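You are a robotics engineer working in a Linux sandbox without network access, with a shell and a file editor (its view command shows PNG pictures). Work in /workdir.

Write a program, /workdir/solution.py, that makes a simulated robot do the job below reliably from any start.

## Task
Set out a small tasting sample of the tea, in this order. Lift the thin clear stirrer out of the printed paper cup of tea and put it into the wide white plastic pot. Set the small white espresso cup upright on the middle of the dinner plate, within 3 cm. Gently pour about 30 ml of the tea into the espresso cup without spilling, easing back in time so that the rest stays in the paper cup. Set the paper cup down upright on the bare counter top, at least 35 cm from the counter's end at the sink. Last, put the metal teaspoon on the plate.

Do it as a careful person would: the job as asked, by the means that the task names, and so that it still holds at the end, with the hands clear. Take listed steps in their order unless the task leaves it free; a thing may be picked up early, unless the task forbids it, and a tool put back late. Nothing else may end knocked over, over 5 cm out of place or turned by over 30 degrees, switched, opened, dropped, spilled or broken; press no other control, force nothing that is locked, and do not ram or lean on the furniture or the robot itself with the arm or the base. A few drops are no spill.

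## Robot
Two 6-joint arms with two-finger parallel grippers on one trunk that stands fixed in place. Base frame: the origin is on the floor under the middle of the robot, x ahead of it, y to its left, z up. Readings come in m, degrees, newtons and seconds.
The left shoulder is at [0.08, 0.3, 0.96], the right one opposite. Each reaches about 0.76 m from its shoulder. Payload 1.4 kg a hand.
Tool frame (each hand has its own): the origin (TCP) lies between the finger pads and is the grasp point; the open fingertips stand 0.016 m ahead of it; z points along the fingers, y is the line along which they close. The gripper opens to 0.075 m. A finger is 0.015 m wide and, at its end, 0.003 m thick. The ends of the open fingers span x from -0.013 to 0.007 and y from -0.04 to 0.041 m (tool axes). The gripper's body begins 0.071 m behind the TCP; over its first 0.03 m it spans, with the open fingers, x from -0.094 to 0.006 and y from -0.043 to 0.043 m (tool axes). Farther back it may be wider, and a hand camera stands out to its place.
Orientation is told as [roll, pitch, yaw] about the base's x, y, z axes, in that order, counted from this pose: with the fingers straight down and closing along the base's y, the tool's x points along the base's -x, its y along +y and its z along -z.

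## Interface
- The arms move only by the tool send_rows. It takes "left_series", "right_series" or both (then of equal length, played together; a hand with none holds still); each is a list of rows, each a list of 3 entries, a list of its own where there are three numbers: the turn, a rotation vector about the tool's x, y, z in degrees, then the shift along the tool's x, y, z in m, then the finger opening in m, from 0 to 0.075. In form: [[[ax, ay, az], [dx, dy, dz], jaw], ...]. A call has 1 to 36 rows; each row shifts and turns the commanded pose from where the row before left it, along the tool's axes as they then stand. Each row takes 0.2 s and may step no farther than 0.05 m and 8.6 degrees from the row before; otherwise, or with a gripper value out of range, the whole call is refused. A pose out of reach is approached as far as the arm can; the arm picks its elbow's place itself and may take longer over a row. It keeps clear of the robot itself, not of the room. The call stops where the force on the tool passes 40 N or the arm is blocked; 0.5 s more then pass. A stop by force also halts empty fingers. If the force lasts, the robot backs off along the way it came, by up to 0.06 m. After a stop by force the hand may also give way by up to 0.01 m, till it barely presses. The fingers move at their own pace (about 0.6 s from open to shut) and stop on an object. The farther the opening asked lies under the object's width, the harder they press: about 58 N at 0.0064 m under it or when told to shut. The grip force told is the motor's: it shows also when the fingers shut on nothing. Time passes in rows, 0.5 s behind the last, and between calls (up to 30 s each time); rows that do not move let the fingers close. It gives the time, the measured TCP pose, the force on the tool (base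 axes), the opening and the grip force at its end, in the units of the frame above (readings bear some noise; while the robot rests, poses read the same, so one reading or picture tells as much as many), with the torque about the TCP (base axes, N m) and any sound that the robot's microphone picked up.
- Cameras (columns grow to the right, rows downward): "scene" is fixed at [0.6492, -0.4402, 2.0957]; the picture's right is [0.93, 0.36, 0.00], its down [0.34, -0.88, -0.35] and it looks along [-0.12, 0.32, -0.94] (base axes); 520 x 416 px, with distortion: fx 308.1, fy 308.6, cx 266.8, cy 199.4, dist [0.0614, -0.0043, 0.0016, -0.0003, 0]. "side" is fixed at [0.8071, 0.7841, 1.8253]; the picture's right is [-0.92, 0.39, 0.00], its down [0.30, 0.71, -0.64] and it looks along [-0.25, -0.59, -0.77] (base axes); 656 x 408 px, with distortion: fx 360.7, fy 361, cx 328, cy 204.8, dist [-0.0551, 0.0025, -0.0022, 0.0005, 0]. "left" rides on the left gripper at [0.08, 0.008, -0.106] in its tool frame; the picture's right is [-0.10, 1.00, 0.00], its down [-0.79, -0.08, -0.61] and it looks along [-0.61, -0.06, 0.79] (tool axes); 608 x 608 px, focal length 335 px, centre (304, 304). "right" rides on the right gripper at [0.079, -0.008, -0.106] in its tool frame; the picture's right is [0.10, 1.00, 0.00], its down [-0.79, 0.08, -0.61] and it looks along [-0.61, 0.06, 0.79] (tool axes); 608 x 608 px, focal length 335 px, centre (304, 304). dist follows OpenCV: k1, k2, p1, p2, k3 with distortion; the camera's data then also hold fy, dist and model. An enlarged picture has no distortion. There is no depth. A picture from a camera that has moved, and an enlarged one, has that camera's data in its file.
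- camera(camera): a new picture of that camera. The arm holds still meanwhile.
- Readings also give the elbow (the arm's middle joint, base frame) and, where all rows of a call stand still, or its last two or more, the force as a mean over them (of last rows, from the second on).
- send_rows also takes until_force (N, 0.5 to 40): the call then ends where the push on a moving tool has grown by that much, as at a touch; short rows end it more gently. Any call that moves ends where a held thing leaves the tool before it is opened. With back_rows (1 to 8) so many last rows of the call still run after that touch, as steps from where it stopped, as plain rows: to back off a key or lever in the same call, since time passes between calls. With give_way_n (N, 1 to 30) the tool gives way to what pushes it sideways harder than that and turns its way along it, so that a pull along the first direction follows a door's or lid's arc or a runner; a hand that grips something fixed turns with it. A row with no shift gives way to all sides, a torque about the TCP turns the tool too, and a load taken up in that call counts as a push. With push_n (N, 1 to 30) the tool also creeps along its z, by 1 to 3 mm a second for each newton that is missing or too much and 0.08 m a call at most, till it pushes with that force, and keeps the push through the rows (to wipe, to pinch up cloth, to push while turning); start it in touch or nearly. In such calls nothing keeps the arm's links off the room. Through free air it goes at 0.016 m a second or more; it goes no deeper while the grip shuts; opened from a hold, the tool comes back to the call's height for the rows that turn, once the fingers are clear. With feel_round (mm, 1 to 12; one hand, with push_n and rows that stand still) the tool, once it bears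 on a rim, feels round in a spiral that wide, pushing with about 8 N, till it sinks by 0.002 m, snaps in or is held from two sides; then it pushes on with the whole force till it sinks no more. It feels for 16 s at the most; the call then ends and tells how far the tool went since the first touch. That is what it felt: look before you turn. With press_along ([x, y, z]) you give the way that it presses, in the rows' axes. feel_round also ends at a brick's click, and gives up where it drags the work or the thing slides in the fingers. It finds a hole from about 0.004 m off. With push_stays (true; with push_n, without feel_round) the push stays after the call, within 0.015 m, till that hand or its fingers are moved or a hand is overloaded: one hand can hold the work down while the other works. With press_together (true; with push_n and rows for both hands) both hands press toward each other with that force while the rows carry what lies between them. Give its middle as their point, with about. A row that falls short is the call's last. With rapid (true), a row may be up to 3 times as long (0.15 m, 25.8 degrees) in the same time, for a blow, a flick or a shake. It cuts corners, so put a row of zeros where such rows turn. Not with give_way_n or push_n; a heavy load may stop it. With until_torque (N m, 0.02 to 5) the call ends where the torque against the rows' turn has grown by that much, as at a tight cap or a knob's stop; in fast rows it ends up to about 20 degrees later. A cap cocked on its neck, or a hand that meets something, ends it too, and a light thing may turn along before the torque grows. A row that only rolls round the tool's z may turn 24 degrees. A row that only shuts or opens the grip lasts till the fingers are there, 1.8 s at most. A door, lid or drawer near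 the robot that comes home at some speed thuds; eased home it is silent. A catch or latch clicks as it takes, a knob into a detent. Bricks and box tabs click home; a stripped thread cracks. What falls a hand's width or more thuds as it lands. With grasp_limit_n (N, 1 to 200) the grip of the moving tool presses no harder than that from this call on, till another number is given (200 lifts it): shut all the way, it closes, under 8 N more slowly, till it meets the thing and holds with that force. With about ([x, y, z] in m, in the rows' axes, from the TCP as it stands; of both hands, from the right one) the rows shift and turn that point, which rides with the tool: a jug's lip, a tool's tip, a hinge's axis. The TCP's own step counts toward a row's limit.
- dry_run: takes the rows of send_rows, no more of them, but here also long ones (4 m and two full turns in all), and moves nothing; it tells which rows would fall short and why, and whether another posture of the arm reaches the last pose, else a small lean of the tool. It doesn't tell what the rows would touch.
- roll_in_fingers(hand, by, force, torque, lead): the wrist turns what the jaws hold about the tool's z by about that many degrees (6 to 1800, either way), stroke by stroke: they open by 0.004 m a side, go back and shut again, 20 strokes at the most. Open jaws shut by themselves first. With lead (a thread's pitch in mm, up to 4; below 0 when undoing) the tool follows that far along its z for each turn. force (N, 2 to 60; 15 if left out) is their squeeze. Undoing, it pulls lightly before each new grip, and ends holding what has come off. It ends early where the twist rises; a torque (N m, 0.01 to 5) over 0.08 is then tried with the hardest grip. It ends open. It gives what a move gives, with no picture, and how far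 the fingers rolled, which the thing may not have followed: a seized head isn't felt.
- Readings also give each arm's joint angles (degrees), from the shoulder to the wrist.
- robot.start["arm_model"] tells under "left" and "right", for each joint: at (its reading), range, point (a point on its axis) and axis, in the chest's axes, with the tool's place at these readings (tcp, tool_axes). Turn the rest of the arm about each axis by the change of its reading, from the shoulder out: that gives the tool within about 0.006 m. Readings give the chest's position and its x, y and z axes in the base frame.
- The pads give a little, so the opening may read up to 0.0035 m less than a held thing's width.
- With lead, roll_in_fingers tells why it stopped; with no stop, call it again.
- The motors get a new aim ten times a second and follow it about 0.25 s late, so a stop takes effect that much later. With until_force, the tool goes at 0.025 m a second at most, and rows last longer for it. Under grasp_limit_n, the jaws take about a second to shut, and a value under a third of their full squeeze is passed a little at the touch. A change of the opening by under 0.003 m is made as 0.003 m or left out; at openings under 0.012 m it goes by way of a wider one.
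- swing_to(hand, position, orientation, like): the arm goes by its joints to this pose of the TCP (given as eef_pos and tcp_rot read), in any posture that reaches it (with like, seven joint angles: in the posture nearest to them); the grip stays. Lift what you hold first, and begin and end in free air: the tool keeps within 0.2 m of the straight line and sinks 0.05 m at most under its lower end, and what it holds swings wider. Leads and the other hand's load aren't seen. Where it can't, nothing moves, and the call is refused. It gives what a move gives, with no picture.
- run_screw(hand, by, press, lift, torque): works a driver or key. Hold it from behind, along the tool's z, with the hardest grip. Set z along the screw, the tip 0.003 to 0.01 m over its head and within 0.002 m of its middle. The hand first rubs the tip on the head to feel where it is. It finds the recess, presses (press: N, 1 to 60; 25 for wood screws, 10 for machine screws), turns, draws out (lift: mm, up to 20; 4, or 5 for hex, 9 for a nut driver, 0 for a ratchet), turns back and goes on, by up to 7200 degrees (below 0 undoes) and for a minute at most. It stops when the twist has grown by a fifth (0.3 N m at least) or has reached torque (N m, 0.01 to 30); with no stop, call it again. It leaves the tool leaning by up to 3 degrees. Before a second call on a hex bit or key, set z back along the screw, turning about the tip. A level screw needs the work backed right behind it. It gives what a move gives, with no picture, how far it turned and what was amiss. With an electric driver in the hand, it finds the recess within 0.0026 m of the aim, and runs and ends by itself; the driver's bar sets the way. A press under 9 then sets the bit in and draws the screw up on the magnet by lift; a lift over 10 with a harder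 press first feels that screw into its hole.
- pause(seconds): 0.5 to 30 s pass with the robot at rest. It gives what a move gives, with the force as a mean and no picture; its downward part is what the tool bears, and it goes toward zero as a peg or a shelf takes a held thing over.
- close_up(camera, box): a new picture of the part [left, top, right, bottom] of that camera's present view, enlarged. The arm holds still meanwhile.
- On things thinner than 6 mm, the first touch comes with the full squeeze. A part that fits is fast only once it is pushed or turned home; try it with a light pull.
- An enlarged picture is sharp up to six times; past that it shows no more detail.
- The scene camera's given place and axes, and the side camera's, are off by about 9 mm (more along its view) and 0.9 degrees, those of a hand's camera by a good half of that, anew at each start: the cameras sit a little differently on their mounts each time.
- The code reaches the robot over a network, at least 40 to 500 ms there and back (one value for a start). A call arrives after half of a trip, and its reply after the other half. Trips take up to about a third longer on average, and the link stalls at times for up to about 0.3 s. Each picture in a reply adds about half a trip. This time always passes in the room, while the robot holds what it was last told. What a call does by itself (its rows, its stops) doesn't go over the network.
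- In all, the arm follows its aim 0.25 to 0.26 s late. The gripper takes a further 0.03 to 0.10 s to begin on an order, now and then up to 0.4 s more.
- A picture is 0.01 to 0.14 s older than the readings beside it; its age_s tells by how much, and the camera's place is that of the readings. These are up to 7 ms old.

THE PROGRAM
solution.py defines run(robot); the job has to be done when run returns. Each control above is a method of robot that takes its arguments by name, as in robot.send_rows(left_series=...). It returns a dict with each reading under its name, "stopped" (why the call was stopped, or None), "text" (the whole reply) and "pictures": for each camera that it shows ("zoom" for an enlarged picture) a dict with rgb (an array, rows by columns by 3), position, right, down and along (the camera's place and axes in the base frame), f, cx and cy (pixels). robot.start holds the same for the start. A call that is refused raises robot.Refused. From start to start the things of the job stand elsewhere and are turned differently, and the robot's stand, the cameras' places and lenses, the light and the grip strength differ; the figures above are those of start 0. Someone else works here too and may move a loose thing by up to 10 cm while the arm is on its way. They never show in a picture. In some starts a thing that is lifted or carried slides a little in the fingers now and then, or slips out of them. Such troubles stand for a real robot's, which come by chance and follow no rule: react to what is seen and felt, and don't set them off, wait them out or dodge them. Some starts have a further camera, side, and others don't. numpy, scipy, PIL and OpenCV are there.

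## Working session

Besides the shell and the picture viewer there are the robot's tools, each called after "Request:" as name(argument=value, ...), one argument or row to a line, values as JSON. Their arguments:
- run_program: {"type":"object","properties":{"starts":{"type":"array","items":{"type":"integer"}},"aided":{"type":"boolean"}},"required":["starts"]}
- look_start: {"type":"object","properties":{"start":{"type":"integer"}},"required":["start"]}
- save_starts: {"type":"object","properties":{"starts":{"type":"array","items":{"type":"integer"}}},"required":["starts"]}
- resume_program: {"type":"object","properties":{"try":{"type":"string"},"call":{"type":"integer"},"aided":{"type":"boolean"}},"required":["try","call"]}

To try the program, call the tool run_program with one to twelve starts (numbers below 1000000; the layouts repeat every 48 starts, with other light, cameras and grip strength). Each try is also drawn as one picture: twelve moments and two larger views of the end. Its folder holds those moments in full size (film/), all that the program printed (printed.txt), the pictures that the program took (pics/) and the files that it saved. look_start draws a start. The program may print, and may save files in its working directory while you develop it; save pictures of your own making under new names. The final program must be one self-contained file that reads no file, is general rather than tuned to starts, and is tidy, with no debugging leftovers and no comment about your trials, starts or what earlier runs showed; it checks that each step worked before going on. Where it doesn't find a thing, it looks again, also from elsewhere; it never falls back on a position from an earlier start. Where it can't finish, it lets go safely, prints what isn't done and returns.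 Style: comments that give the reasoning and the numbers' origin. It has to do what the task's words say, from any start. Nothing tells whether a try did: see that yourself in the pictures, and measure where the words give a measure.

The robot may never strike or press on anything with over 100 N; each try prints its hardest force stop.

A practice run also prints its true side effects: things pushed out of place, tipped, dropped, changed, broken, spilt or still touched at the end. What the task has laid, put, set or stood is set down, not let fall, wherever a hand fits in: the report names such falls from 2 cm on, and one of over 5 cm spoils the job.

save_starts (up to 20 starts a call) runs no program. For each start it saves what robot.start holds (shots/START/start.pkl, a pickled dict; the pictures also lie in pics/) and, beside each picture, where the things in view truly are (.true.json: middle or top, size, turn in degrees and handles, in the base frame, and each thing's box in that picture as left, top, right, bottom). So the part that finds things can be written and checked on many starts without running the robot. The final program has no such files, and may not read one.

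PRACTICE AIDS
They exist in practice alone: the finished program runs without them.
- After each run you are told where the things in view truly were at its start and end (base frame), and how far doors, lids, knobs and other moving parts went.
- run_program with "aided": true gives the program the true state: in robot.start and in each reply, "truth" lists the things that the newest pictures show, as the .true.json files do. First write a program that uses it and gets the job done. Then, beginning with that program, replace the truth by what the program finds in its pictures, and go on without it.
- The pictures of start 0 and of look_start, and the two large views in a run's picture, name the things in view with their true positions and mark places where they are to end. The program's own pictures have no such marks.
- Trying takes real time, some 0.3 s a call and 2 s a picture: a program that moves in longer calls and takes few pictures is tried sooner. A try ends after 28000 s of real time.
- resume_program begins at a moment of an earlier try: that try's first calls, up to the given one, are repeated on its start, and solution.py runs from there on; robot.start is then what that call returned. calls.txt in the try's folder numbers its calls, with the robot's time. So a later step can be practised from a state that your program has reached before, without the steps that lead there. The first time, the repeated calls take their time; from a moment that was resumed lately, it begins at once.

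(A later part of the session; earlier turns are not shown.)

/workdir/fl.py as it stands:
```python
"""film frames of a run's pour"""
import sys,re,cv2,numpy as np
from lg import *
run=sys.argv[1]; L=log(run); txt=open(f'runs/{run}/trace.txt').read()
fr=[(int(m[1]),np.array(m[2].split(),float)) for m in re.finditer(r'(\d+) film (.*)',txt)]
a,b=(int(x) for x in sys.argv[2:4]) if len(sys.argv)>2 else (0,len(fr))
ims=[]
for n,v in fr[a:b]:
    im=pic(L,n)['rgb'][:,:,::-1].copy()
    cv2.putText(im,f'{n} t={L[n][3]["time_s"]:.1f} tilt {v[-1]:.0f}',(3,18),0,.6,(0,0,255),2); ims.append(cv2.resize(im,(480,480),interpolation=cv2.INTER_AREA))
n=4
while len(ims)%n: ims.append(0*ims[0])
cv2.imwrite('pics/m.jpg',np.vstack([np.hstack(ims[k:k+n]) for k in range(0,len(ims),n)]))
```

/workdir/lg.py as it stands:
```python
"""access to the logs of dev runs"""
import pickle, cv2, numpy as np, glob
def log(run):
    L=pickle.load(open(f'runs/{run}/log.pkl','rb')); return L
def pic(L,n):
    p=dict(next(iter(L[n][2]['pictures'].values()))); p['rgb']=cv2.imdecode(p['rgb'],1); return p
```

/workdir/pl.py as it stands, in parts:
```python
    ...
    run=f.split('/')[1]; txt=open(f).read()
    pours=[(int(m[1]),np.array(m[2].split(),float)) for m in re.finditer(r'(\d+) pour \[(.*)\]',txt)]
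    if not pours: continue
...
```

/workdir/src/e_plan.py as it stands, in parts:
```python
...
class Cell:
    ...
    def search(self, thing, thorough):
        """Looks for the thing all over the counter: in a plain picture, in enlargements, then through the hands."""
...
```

View /workdir/pics/m.jpg

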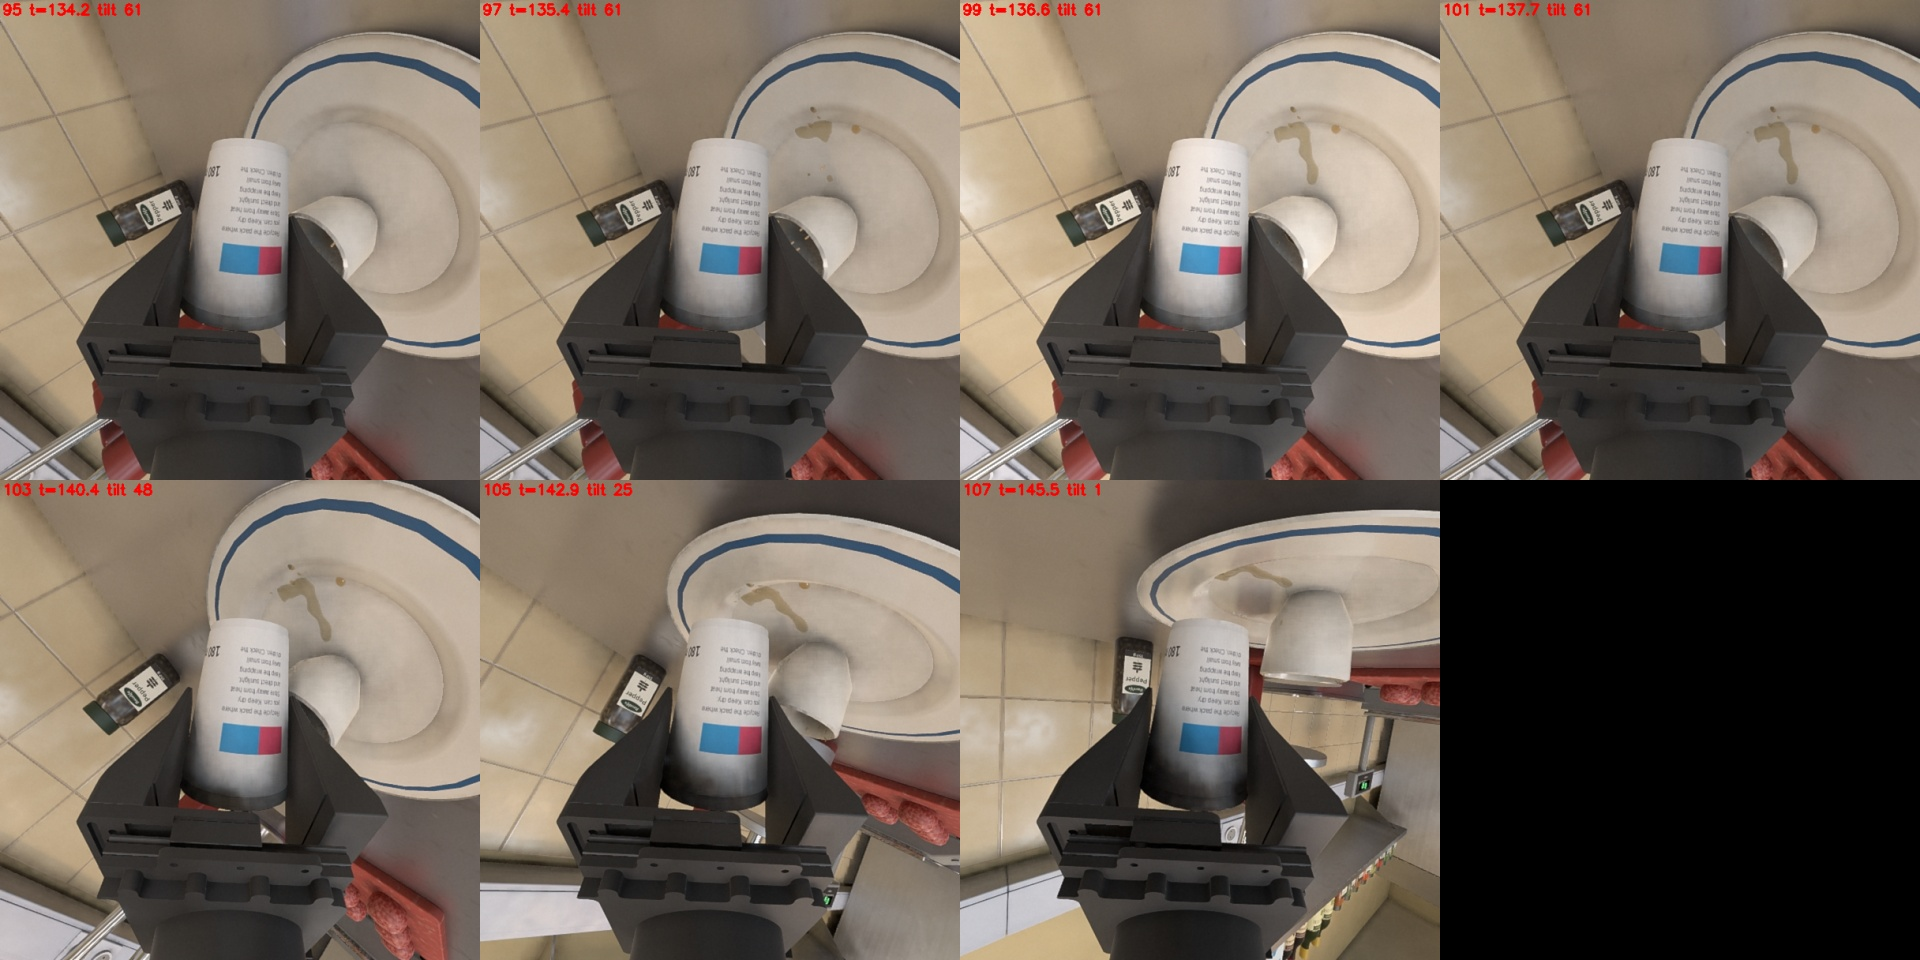

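```bash
cd /workdir && for s in 13 14 15 4 11 17 6 8; do echo == $s; grep -E " pour | tilt |[0-9] level" runs/021_start$s/trace.txt | cut -c1-200; done; python fl.py 021_start15 0 12
```

```text
== 13
  79 level [ 0.0418 70.9482  0.    ]
  88 pour [ 70.95  57.36  65.48  97.5   60.     0.43  26.1  643.45   2.64]
  93 tilt [16.5   0.   61.75 61.11]
  113 level [ 0.0188 18.4424  0.    ]
  113 pour [ 70.95  62.27  65.48  97.5   60.     0.43  26.61 643.45   2.78]
  118 tilt [30.   -1.01 64.47 64.1 ]
  138 level [ 0.0256 30.7108  0.    ]
== 14
  81 level [ 0.0418 70.9482  0.    ]
  91 pour [ 70.95  57.36  65.48  90.    65.     0.6   19.61 680.41   9.66]
  96 tilt [16.5   0.   61.75 60.99]
  116 level [0 0 0]
  116 level [ 0.0178 16.8046  1.    ]
  116 pour [ 70.95  61.83  65.48  90.    65.     0.63  18.11 680.39   9.69]
  121 tilt [30.    0.39 65.86 65.12]
  141 level [ 0.026  31.4558  0.    ]
== 15
  79 level [ 0.0414 70.0622  0.    ]
  89 pour [ 70.06  57.6   65.73 277.5  -55.     0.3   37.36 598.93   0.54]
  94 tilt [16.5   0.   61.98 61.51]
  114 level [ 0.019  18.7786  0.    ]
  114 pour [ 70.06  62.6   65.73 277.5  -55.     0.3   37.81 598.92   0.51]
  119 tilt [30.   -0.5  65.23 64.47]
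  139 level [ 0.0274 34.0797  0.    ]
== 4
  85 level [ 0.0416 70.5048  0.    ]
  97 pour [ 70.5   57.48  65.6  262.5  -75.     1.34   9.09 723.69   9.76]
  102 tilt [16.5   0.   61.86 61.22]
  122 level [ 0.02   20.5035  0.    ]
  122 pour [ 70.5   62.95  65.6  262.5  -75.     1.41   7.16 723.7    9.88]
  127 tilt [30.   -1.55 64.06 63.22]
  147 level [ 0.0244 28.4883  0.    ]
== 11
  77 level [ 0.0416 70.5048  0.    ]
  87 pour [ 70.5   57.48  65.6   82.5   55.     0.28  35.17 571.12   1.35]
  92 tilt [16.5   0.   61.86 61.01]
  112 level [0 0 0]
  112 level [ 0.017  15.5453  1.    ]
  112 pour [ 70.5   61.61  65.6   82.5   55.     0.28  35.22 571.12   1.95]
  117 tilt [30.   -0.16 65.45 64.29]
  137 level [ 0.0234 26.6504  0.    ]
== 17
  97 level [ 0.0422 71.8376  0.    ]
  108 pour [ 71.84  57.12  65.22  82.5   55.     0.3   35.89 606.85   3.97]
  113 tilt [16.5   0.   61.51 60.54]
  133 level [ 0.016  14.0338  0.    ]
  133 pour [ 71.84  60.85  65.22  82.5   55.     0.29  35.91 606.85   3.9 ]
  138 tilt [30.    0.54 65.76 64.87]
  158 level [ 0.0258 31.083   0.    ]
== 6
  85 level [ 0.0416 70.5048  0.    ]
  95 pour [ 70.5   57.48  65.6   90.    65.     0.61  20.89 616.21   2.63]
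  100 tilt [16.5   0.   61.86 61.13]
  119 level [ 0.019  18.7786  1.    ]
  119 pour [ 70.5   62.48  65.6   90.    65.     0.6   21.3  616.18   2.36]
  124 tilt [30.   -0.17 65.44 64.52]
  143 level [ 0.0262 31.829   1.    ]
== 8
  78 level [ 0.0416 70.5048  0.    ]
  88 pour [ 70.5   57.48  65.6   90.    65.     0.67  16.84 663.36   3.7 ]
  93 tilt [16.5   0.   61.86 61.04]
  113 level [ 0.0208 21.9323  0.    ]
  113 pour [ 70.5   63.34  65.6   90.    65.     0.66  17.31 663.35   3.62]
  118 tilt [30.   -1.54 64.06 63.15]
  138 level [ 0.0258 31.083   0.    ]
```

View /workdir/pics/m.jpg

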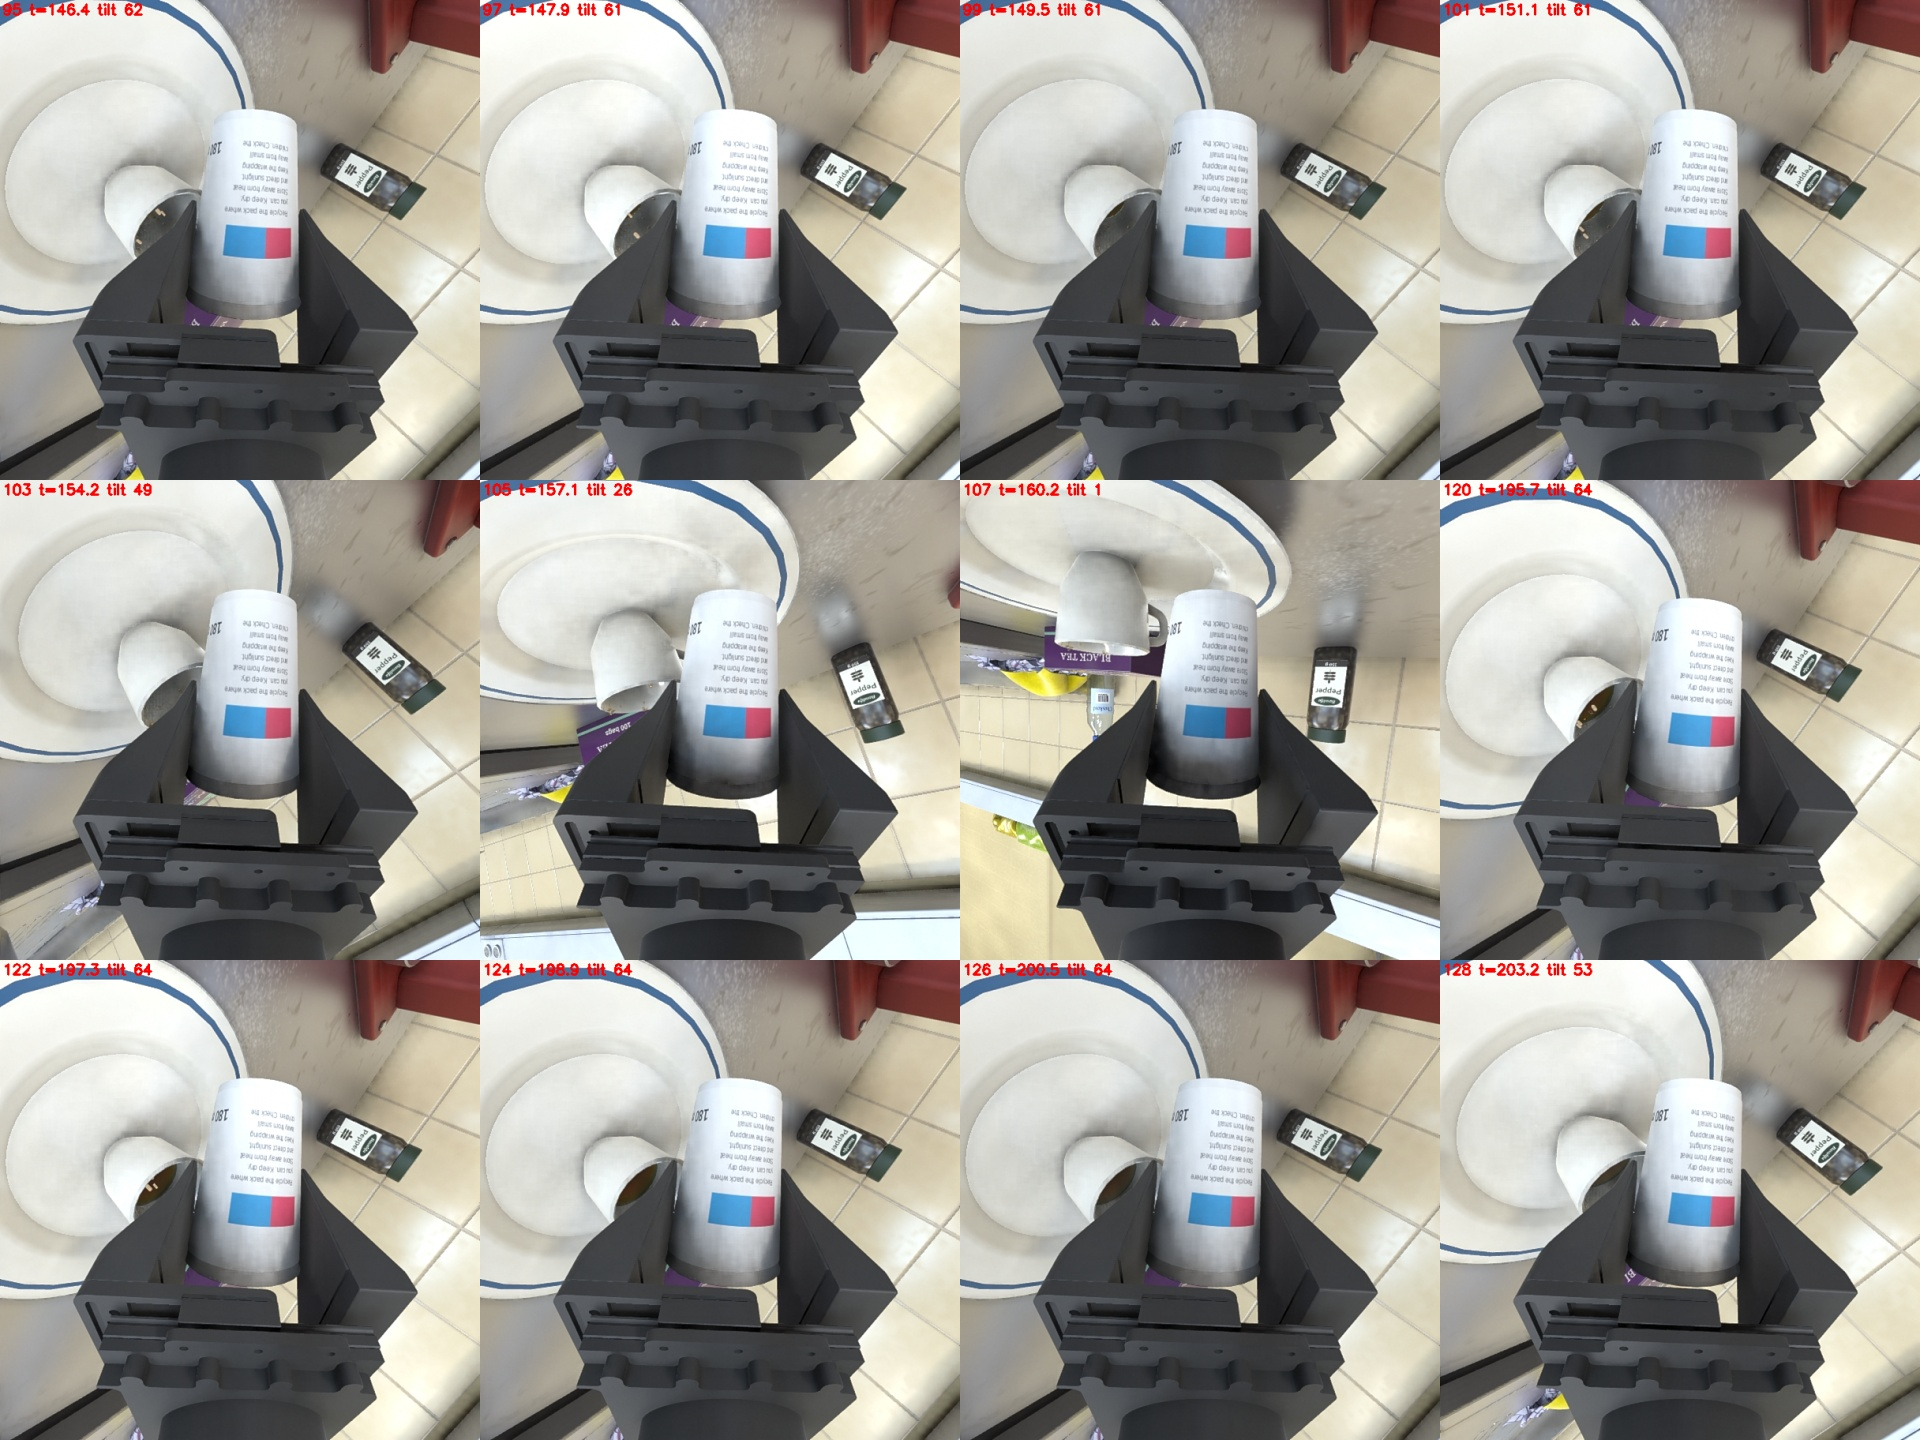

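```bash
cd /workdir && cat > fl2.py <<'E'
"""plate behind the espresso cup in all film frames; one row a run"""
import sys,re,cv2,glob,numpy as np
from lg import *
rows=[]
for run in sys.argv[1:]:
    L=log(run); txt=open(f'runs/{run}/trace.txt').read()
    fr=[(int(m[1]),np.array(m[2].split(),float)) for m in re.finditer(r'(\d+) film (.*)',txt)]
    tw=np.radians(float(re.search(r'pour \[(.*)\]',txt)[1].split()[3]))
    ims=[]
    for k,(n,v) in enumerate(fr):
        if k%7>4: continue
        p=pic(L,n); eye,ax,E=v[:3],v[3:12].reshape(3,3),v[12:15]
        a,b=np.meshgrid(np.linspace(-.10,0.0,125),np.linspace(.06,-.06,150))
        P=E+a[...,None]*[np.cos(tw),np.sin(tw),0]+b[...,None]*[-np.sin(tw),np.cos(tw),0]
        c=(P-eye)@ax.T; uv=c[...,:2]/c[...,2:]*p['f']+[p['cx'],p['cy']]
        im=cv2.remap(p['rgb'][:,:,::-1].copy(),uv.astype(np.float32),None,cv2.INTER_CUBIC)
        cv2.putText(im,f'{run[9:]} {n} {v[-1]:.0f}',(3,12),0,.4,(0,0,255),1); ims.append(im)
    ims=ims[:15]
    while len(ims)<15: ims.append(0*ims[0])
    rows.append(np.hstack(ims))
cv2.imwrite('pics/m.jpg',np.vstack(rows))
E
python fl2.py 021_start{10,19,32,5,6,8,11,17}
```

```text
(no output)
```

View /workdir/pics/m.jpg

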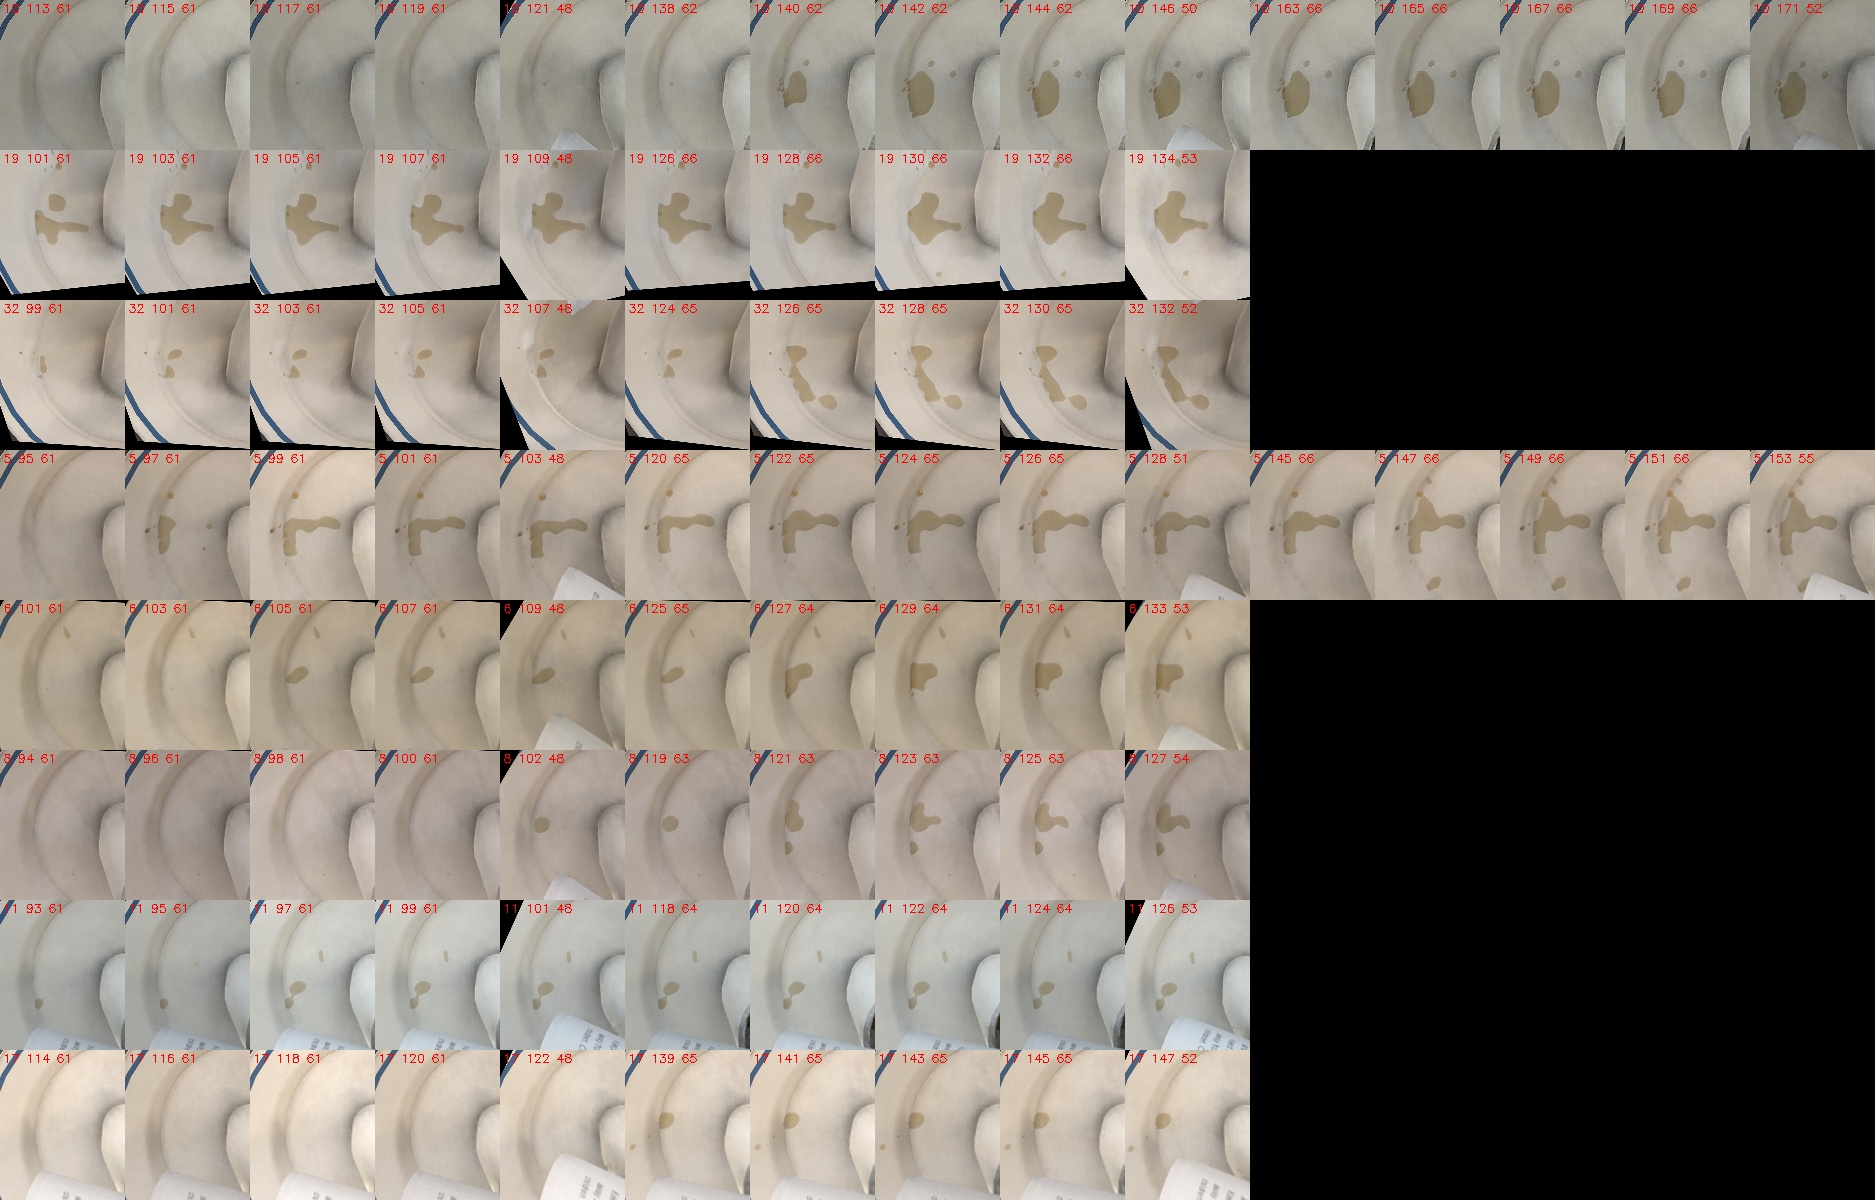

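```bash
cd /workdir && cat > t.py <<'E'
from lg import *
ims=[]
for run,ns,box in (('021_start5',(95,97,99),(300,110,500,410)),('021_start19',(101,103,128),(110,110,310,410)),('021_start10',(138,140,142),(300,110,500,410)),('021_start32',(124,126,128),(110,110,310,410))):
    L=log(run)
    for n in ns:
        im=pic(L,n)['rgb'][box[1]:box[3],box[0]:box[2],::-1]; im=cv2.resize(im,(333,500),interpolation=cv2.INTER_CUBIC)
        cv2.putText(im,f'{run[9:]} {n}',(3,14),0,.5,(0,0,255)); ims.append(im)
cv2.imwrite('pics/m.jpg',np.vstack([np.hstack(ims[k:k+6]) for k in (0,6)]),[1,95])
E
python t.py; sed -n 1,140p src/b_things.py
```

```text
# ---------------------------------------------------------------------------- the things
# Shapes were measured in enlarged pictures and agree with the things' overall sizes to 1 mm.
# A thing's own frame has its origin under its middle, z up; `pose` is where it is believed to be.

FINGERTIP = np.array([0.007, 0.0, 0.016])   # the corner that is lowest when the fingers slant down
NEARBY = np.stack(combinations(*[np.arange(-15, 16) * 0.001] * 2, [0]), 1)   # the shifts that a close look tries


class Thing:
    name, pose = "", None
    radius = 0.0      # of the circle that it fills on the counter
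    turns = (0.0,)    # the turns about z that a search has to try
    hull = None       # points whose convex hull encloses it
    seen = False      # whether the last look found it,
    view = None       # and in which close-up
    likely, sure = 0.52, 0.6   # the likeness that will do, and that ends a search; look-alikes reach 0.45

    opening, parting = 0.075, 0.075   # between the fingers on the way in, and on the way out
    shut, squeeze = 0.0, 20           # the opening asked and the newtons allowed in the grip
    widths = (-1, 1)                  # what such a grip can read
    approach = (0.0, 0.0)             # how far back and up from the grasp the last straight move begins
    glide = 0.0                       # how far back it hovers before it is set down, which saves reach

    @property
    def place(self):
        return self.pose[:3, 3]

    def outline(self, eye):
        """Its edges in its own frame, as seen from `eye` in that frame."""
        raise NotImplementedError

    def edges(self, eye, pose=None):
        """Its edges in the room, as seen from `eye`."""
        pose = self.pose if pose is None else pose
        return placed(self.outline(pose[:3, :3].T @ (eye - pose[:3, 3])), pose)

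    def sign(self):
        """Outlines that show from every side and all have to be there, for searching the counter."""
        return [self.outline(UP)]

    def examine(self, view, guess):
        """Its likeness near the guess in a close-up, which is the share of its edges found, and its pose there."""
        match = edge_match(view, edge_field(view, 1.0), self.edges(view.eye, guess), NEARBY)
        near = shifted(guess, NEARBY[match.argmax()])
        points, along = self.edges(view.eye, near)
        x, found, *_ = fit(view, lambda x: (points + [*x, 0], along), [0, 0], [0.005, 0.005], (3, 2, 2))
        return found.mean(), shifted(near, [*x, 0])

    def grasps(self):
        """Tool poses that can take it, its pose in the tool's frame after each, and a cost for each."""
        raise NotImplementedError

    def posts(self):
        """Upright cylinders (x, y, radius, top) that enclose it where it stands."""
        return [(x, y, 0.006, z) for x, y, z in carry(self.pose, self.hull)]


class Vessel(Thing):
    """A round vessel; `profile` lists (outer radius, height) from its foot to its rim."""
    profile = None
    wall = 0.0        # the rim's thickness
    inset = 0.0       # how far within the profile its hollow lies,
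    floor = 0.003     # and how high that begins
    give = 0.0        # the share by which each newton of grip narrows it

    def __init__(self):
        self.radius, self.height = self.profile[-1]
        self.hull = np.vstack([circle(self.inside(z) + self.inset, z, 16)[0] for z in np.linspace(0, self.height, 9)])

    def inside(self, height):
        return np.interp(height, self.profile[:, 1], self.profile[:, 0]) - self.inset

    def holds(self, level, tilt=0.0):
        """Millilitres under a level surface that meets the wall's low side at this height."""
        z, step = np.linspace(self.floor, level, 400, retstep=True)
        r = self.inside(z)
        # Each slice is wet beyond a chord, whose distance from the axis shrinks toward the floor.
        chord = np.clip((self.inside(level) - (level - z) / np.tan(np.radians(tilt) + 1e-9)) / r, -1, 1)
        return 1e6 * step * (r * r * (np.arccos(chord) - chord * np.sqrt(1 - chord ** 2))).sum()

    def tilt_that_leaves(self, millilitres):
        tilts = np.arange(85.0, 0, -1)
        return np.interp(millilitres, [self.holds(self.height, t) for t in tilts], tilts)

    def outline(self, eye):
        steps = np.diff(self.profile, axis=0)
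        normals = np.vstack([[0, -1], unit(np.c_[steps[:, 1], -steps[:, 0]]), [0, 1]])
        parts = []
        for k, (r, z) in enumerate(self.profile):
            points, along = circle(r, z, int(r / 0.0005))   # a point every 3 mm
            out = np.cross(along, UP)
            below, above = (((n[0] * out + n[1] * UP) * (eye - points)).sum(1) > 0 for n in normals[k:k + 2])
            if k == len(steps):
                # On the near side the rim shows against the inside, so its inner edge is the clear one.
                points = points - self.wall * out * (below & above)[:, None]
                shows = below | above
            else:
                shows = below != above
                parts += self.flanks(eye, k, normals[k + 1])
            parts.append((points[shows], along[shows]))
        return join(parts)

    def flanks(self, eye, k, normal):
        """The two lines along which the view grazes the wall between rings k and k + 1."""
        (r0, z0), (r1, z1) = self.profile[k:k + 2]
        cos = (normal[0] * r0 - normal[1] * (eye[2] - z0)) / (normal[0] * np.hypot(*eye[:2]) + 1e-9)
        if abs(cos) >= 1:
            return []
        lines = [np.array([r0 * out + z0 * UP, r1 * out + z1 * UP])
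                 for out in heading(bearing(eye) + np.array([1, -1]) * np.degrees(np.arccos(cos)))]
        return [polyline(ends, [int(np.linalg.norm(np.cross(ends[1] - ends[0], unit(eye))) / 0.003) + 1])
                for ends in lines]

    def sign(self):
        return [circle(self.radius, self.height, 72)]

    def shows(self, points, eye):
        """Which points in or over it an eye above sees clear of the rim."""
        over_rim = points[..., 2] - self.place[2] - self.height
        at_rim = points - (eye - points) * (over_rim / (eye - points)[..., 2])[..., None]
        out = np.linalg.norm((at_rim - self.place)[..., :2], axis=-1) - self.radius
        return (out < -self.wall - 0.0015) | ((out > 0.0015) & (over_rim > 0))

    def posts(self):
        return [(*self.place[:2], self.radius, self.place[2] + self.height)]


class Pot(Vessel):
    name, profile, wall, inset = "plastic pot", np.array([(0.036, 0), (0.0452, 0.0615)]), 0.0025, 0.0025


class PaperCup(Vessel):
    name, profile, wall, inset = "paper cup", np.array([(0.0234, 0), (0.0348, 0.0884)]), 0.0008, 0.0022
    give = 0.0097
    # It is 64.5 mm wide at the pads and yields 1.6 N a millimetre, so 56 mm asks for about 11 N.
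    shut, widths, approach = 0.056, (0.05, 0.068), (0.065, 0.01)

    def grasps(self):
```

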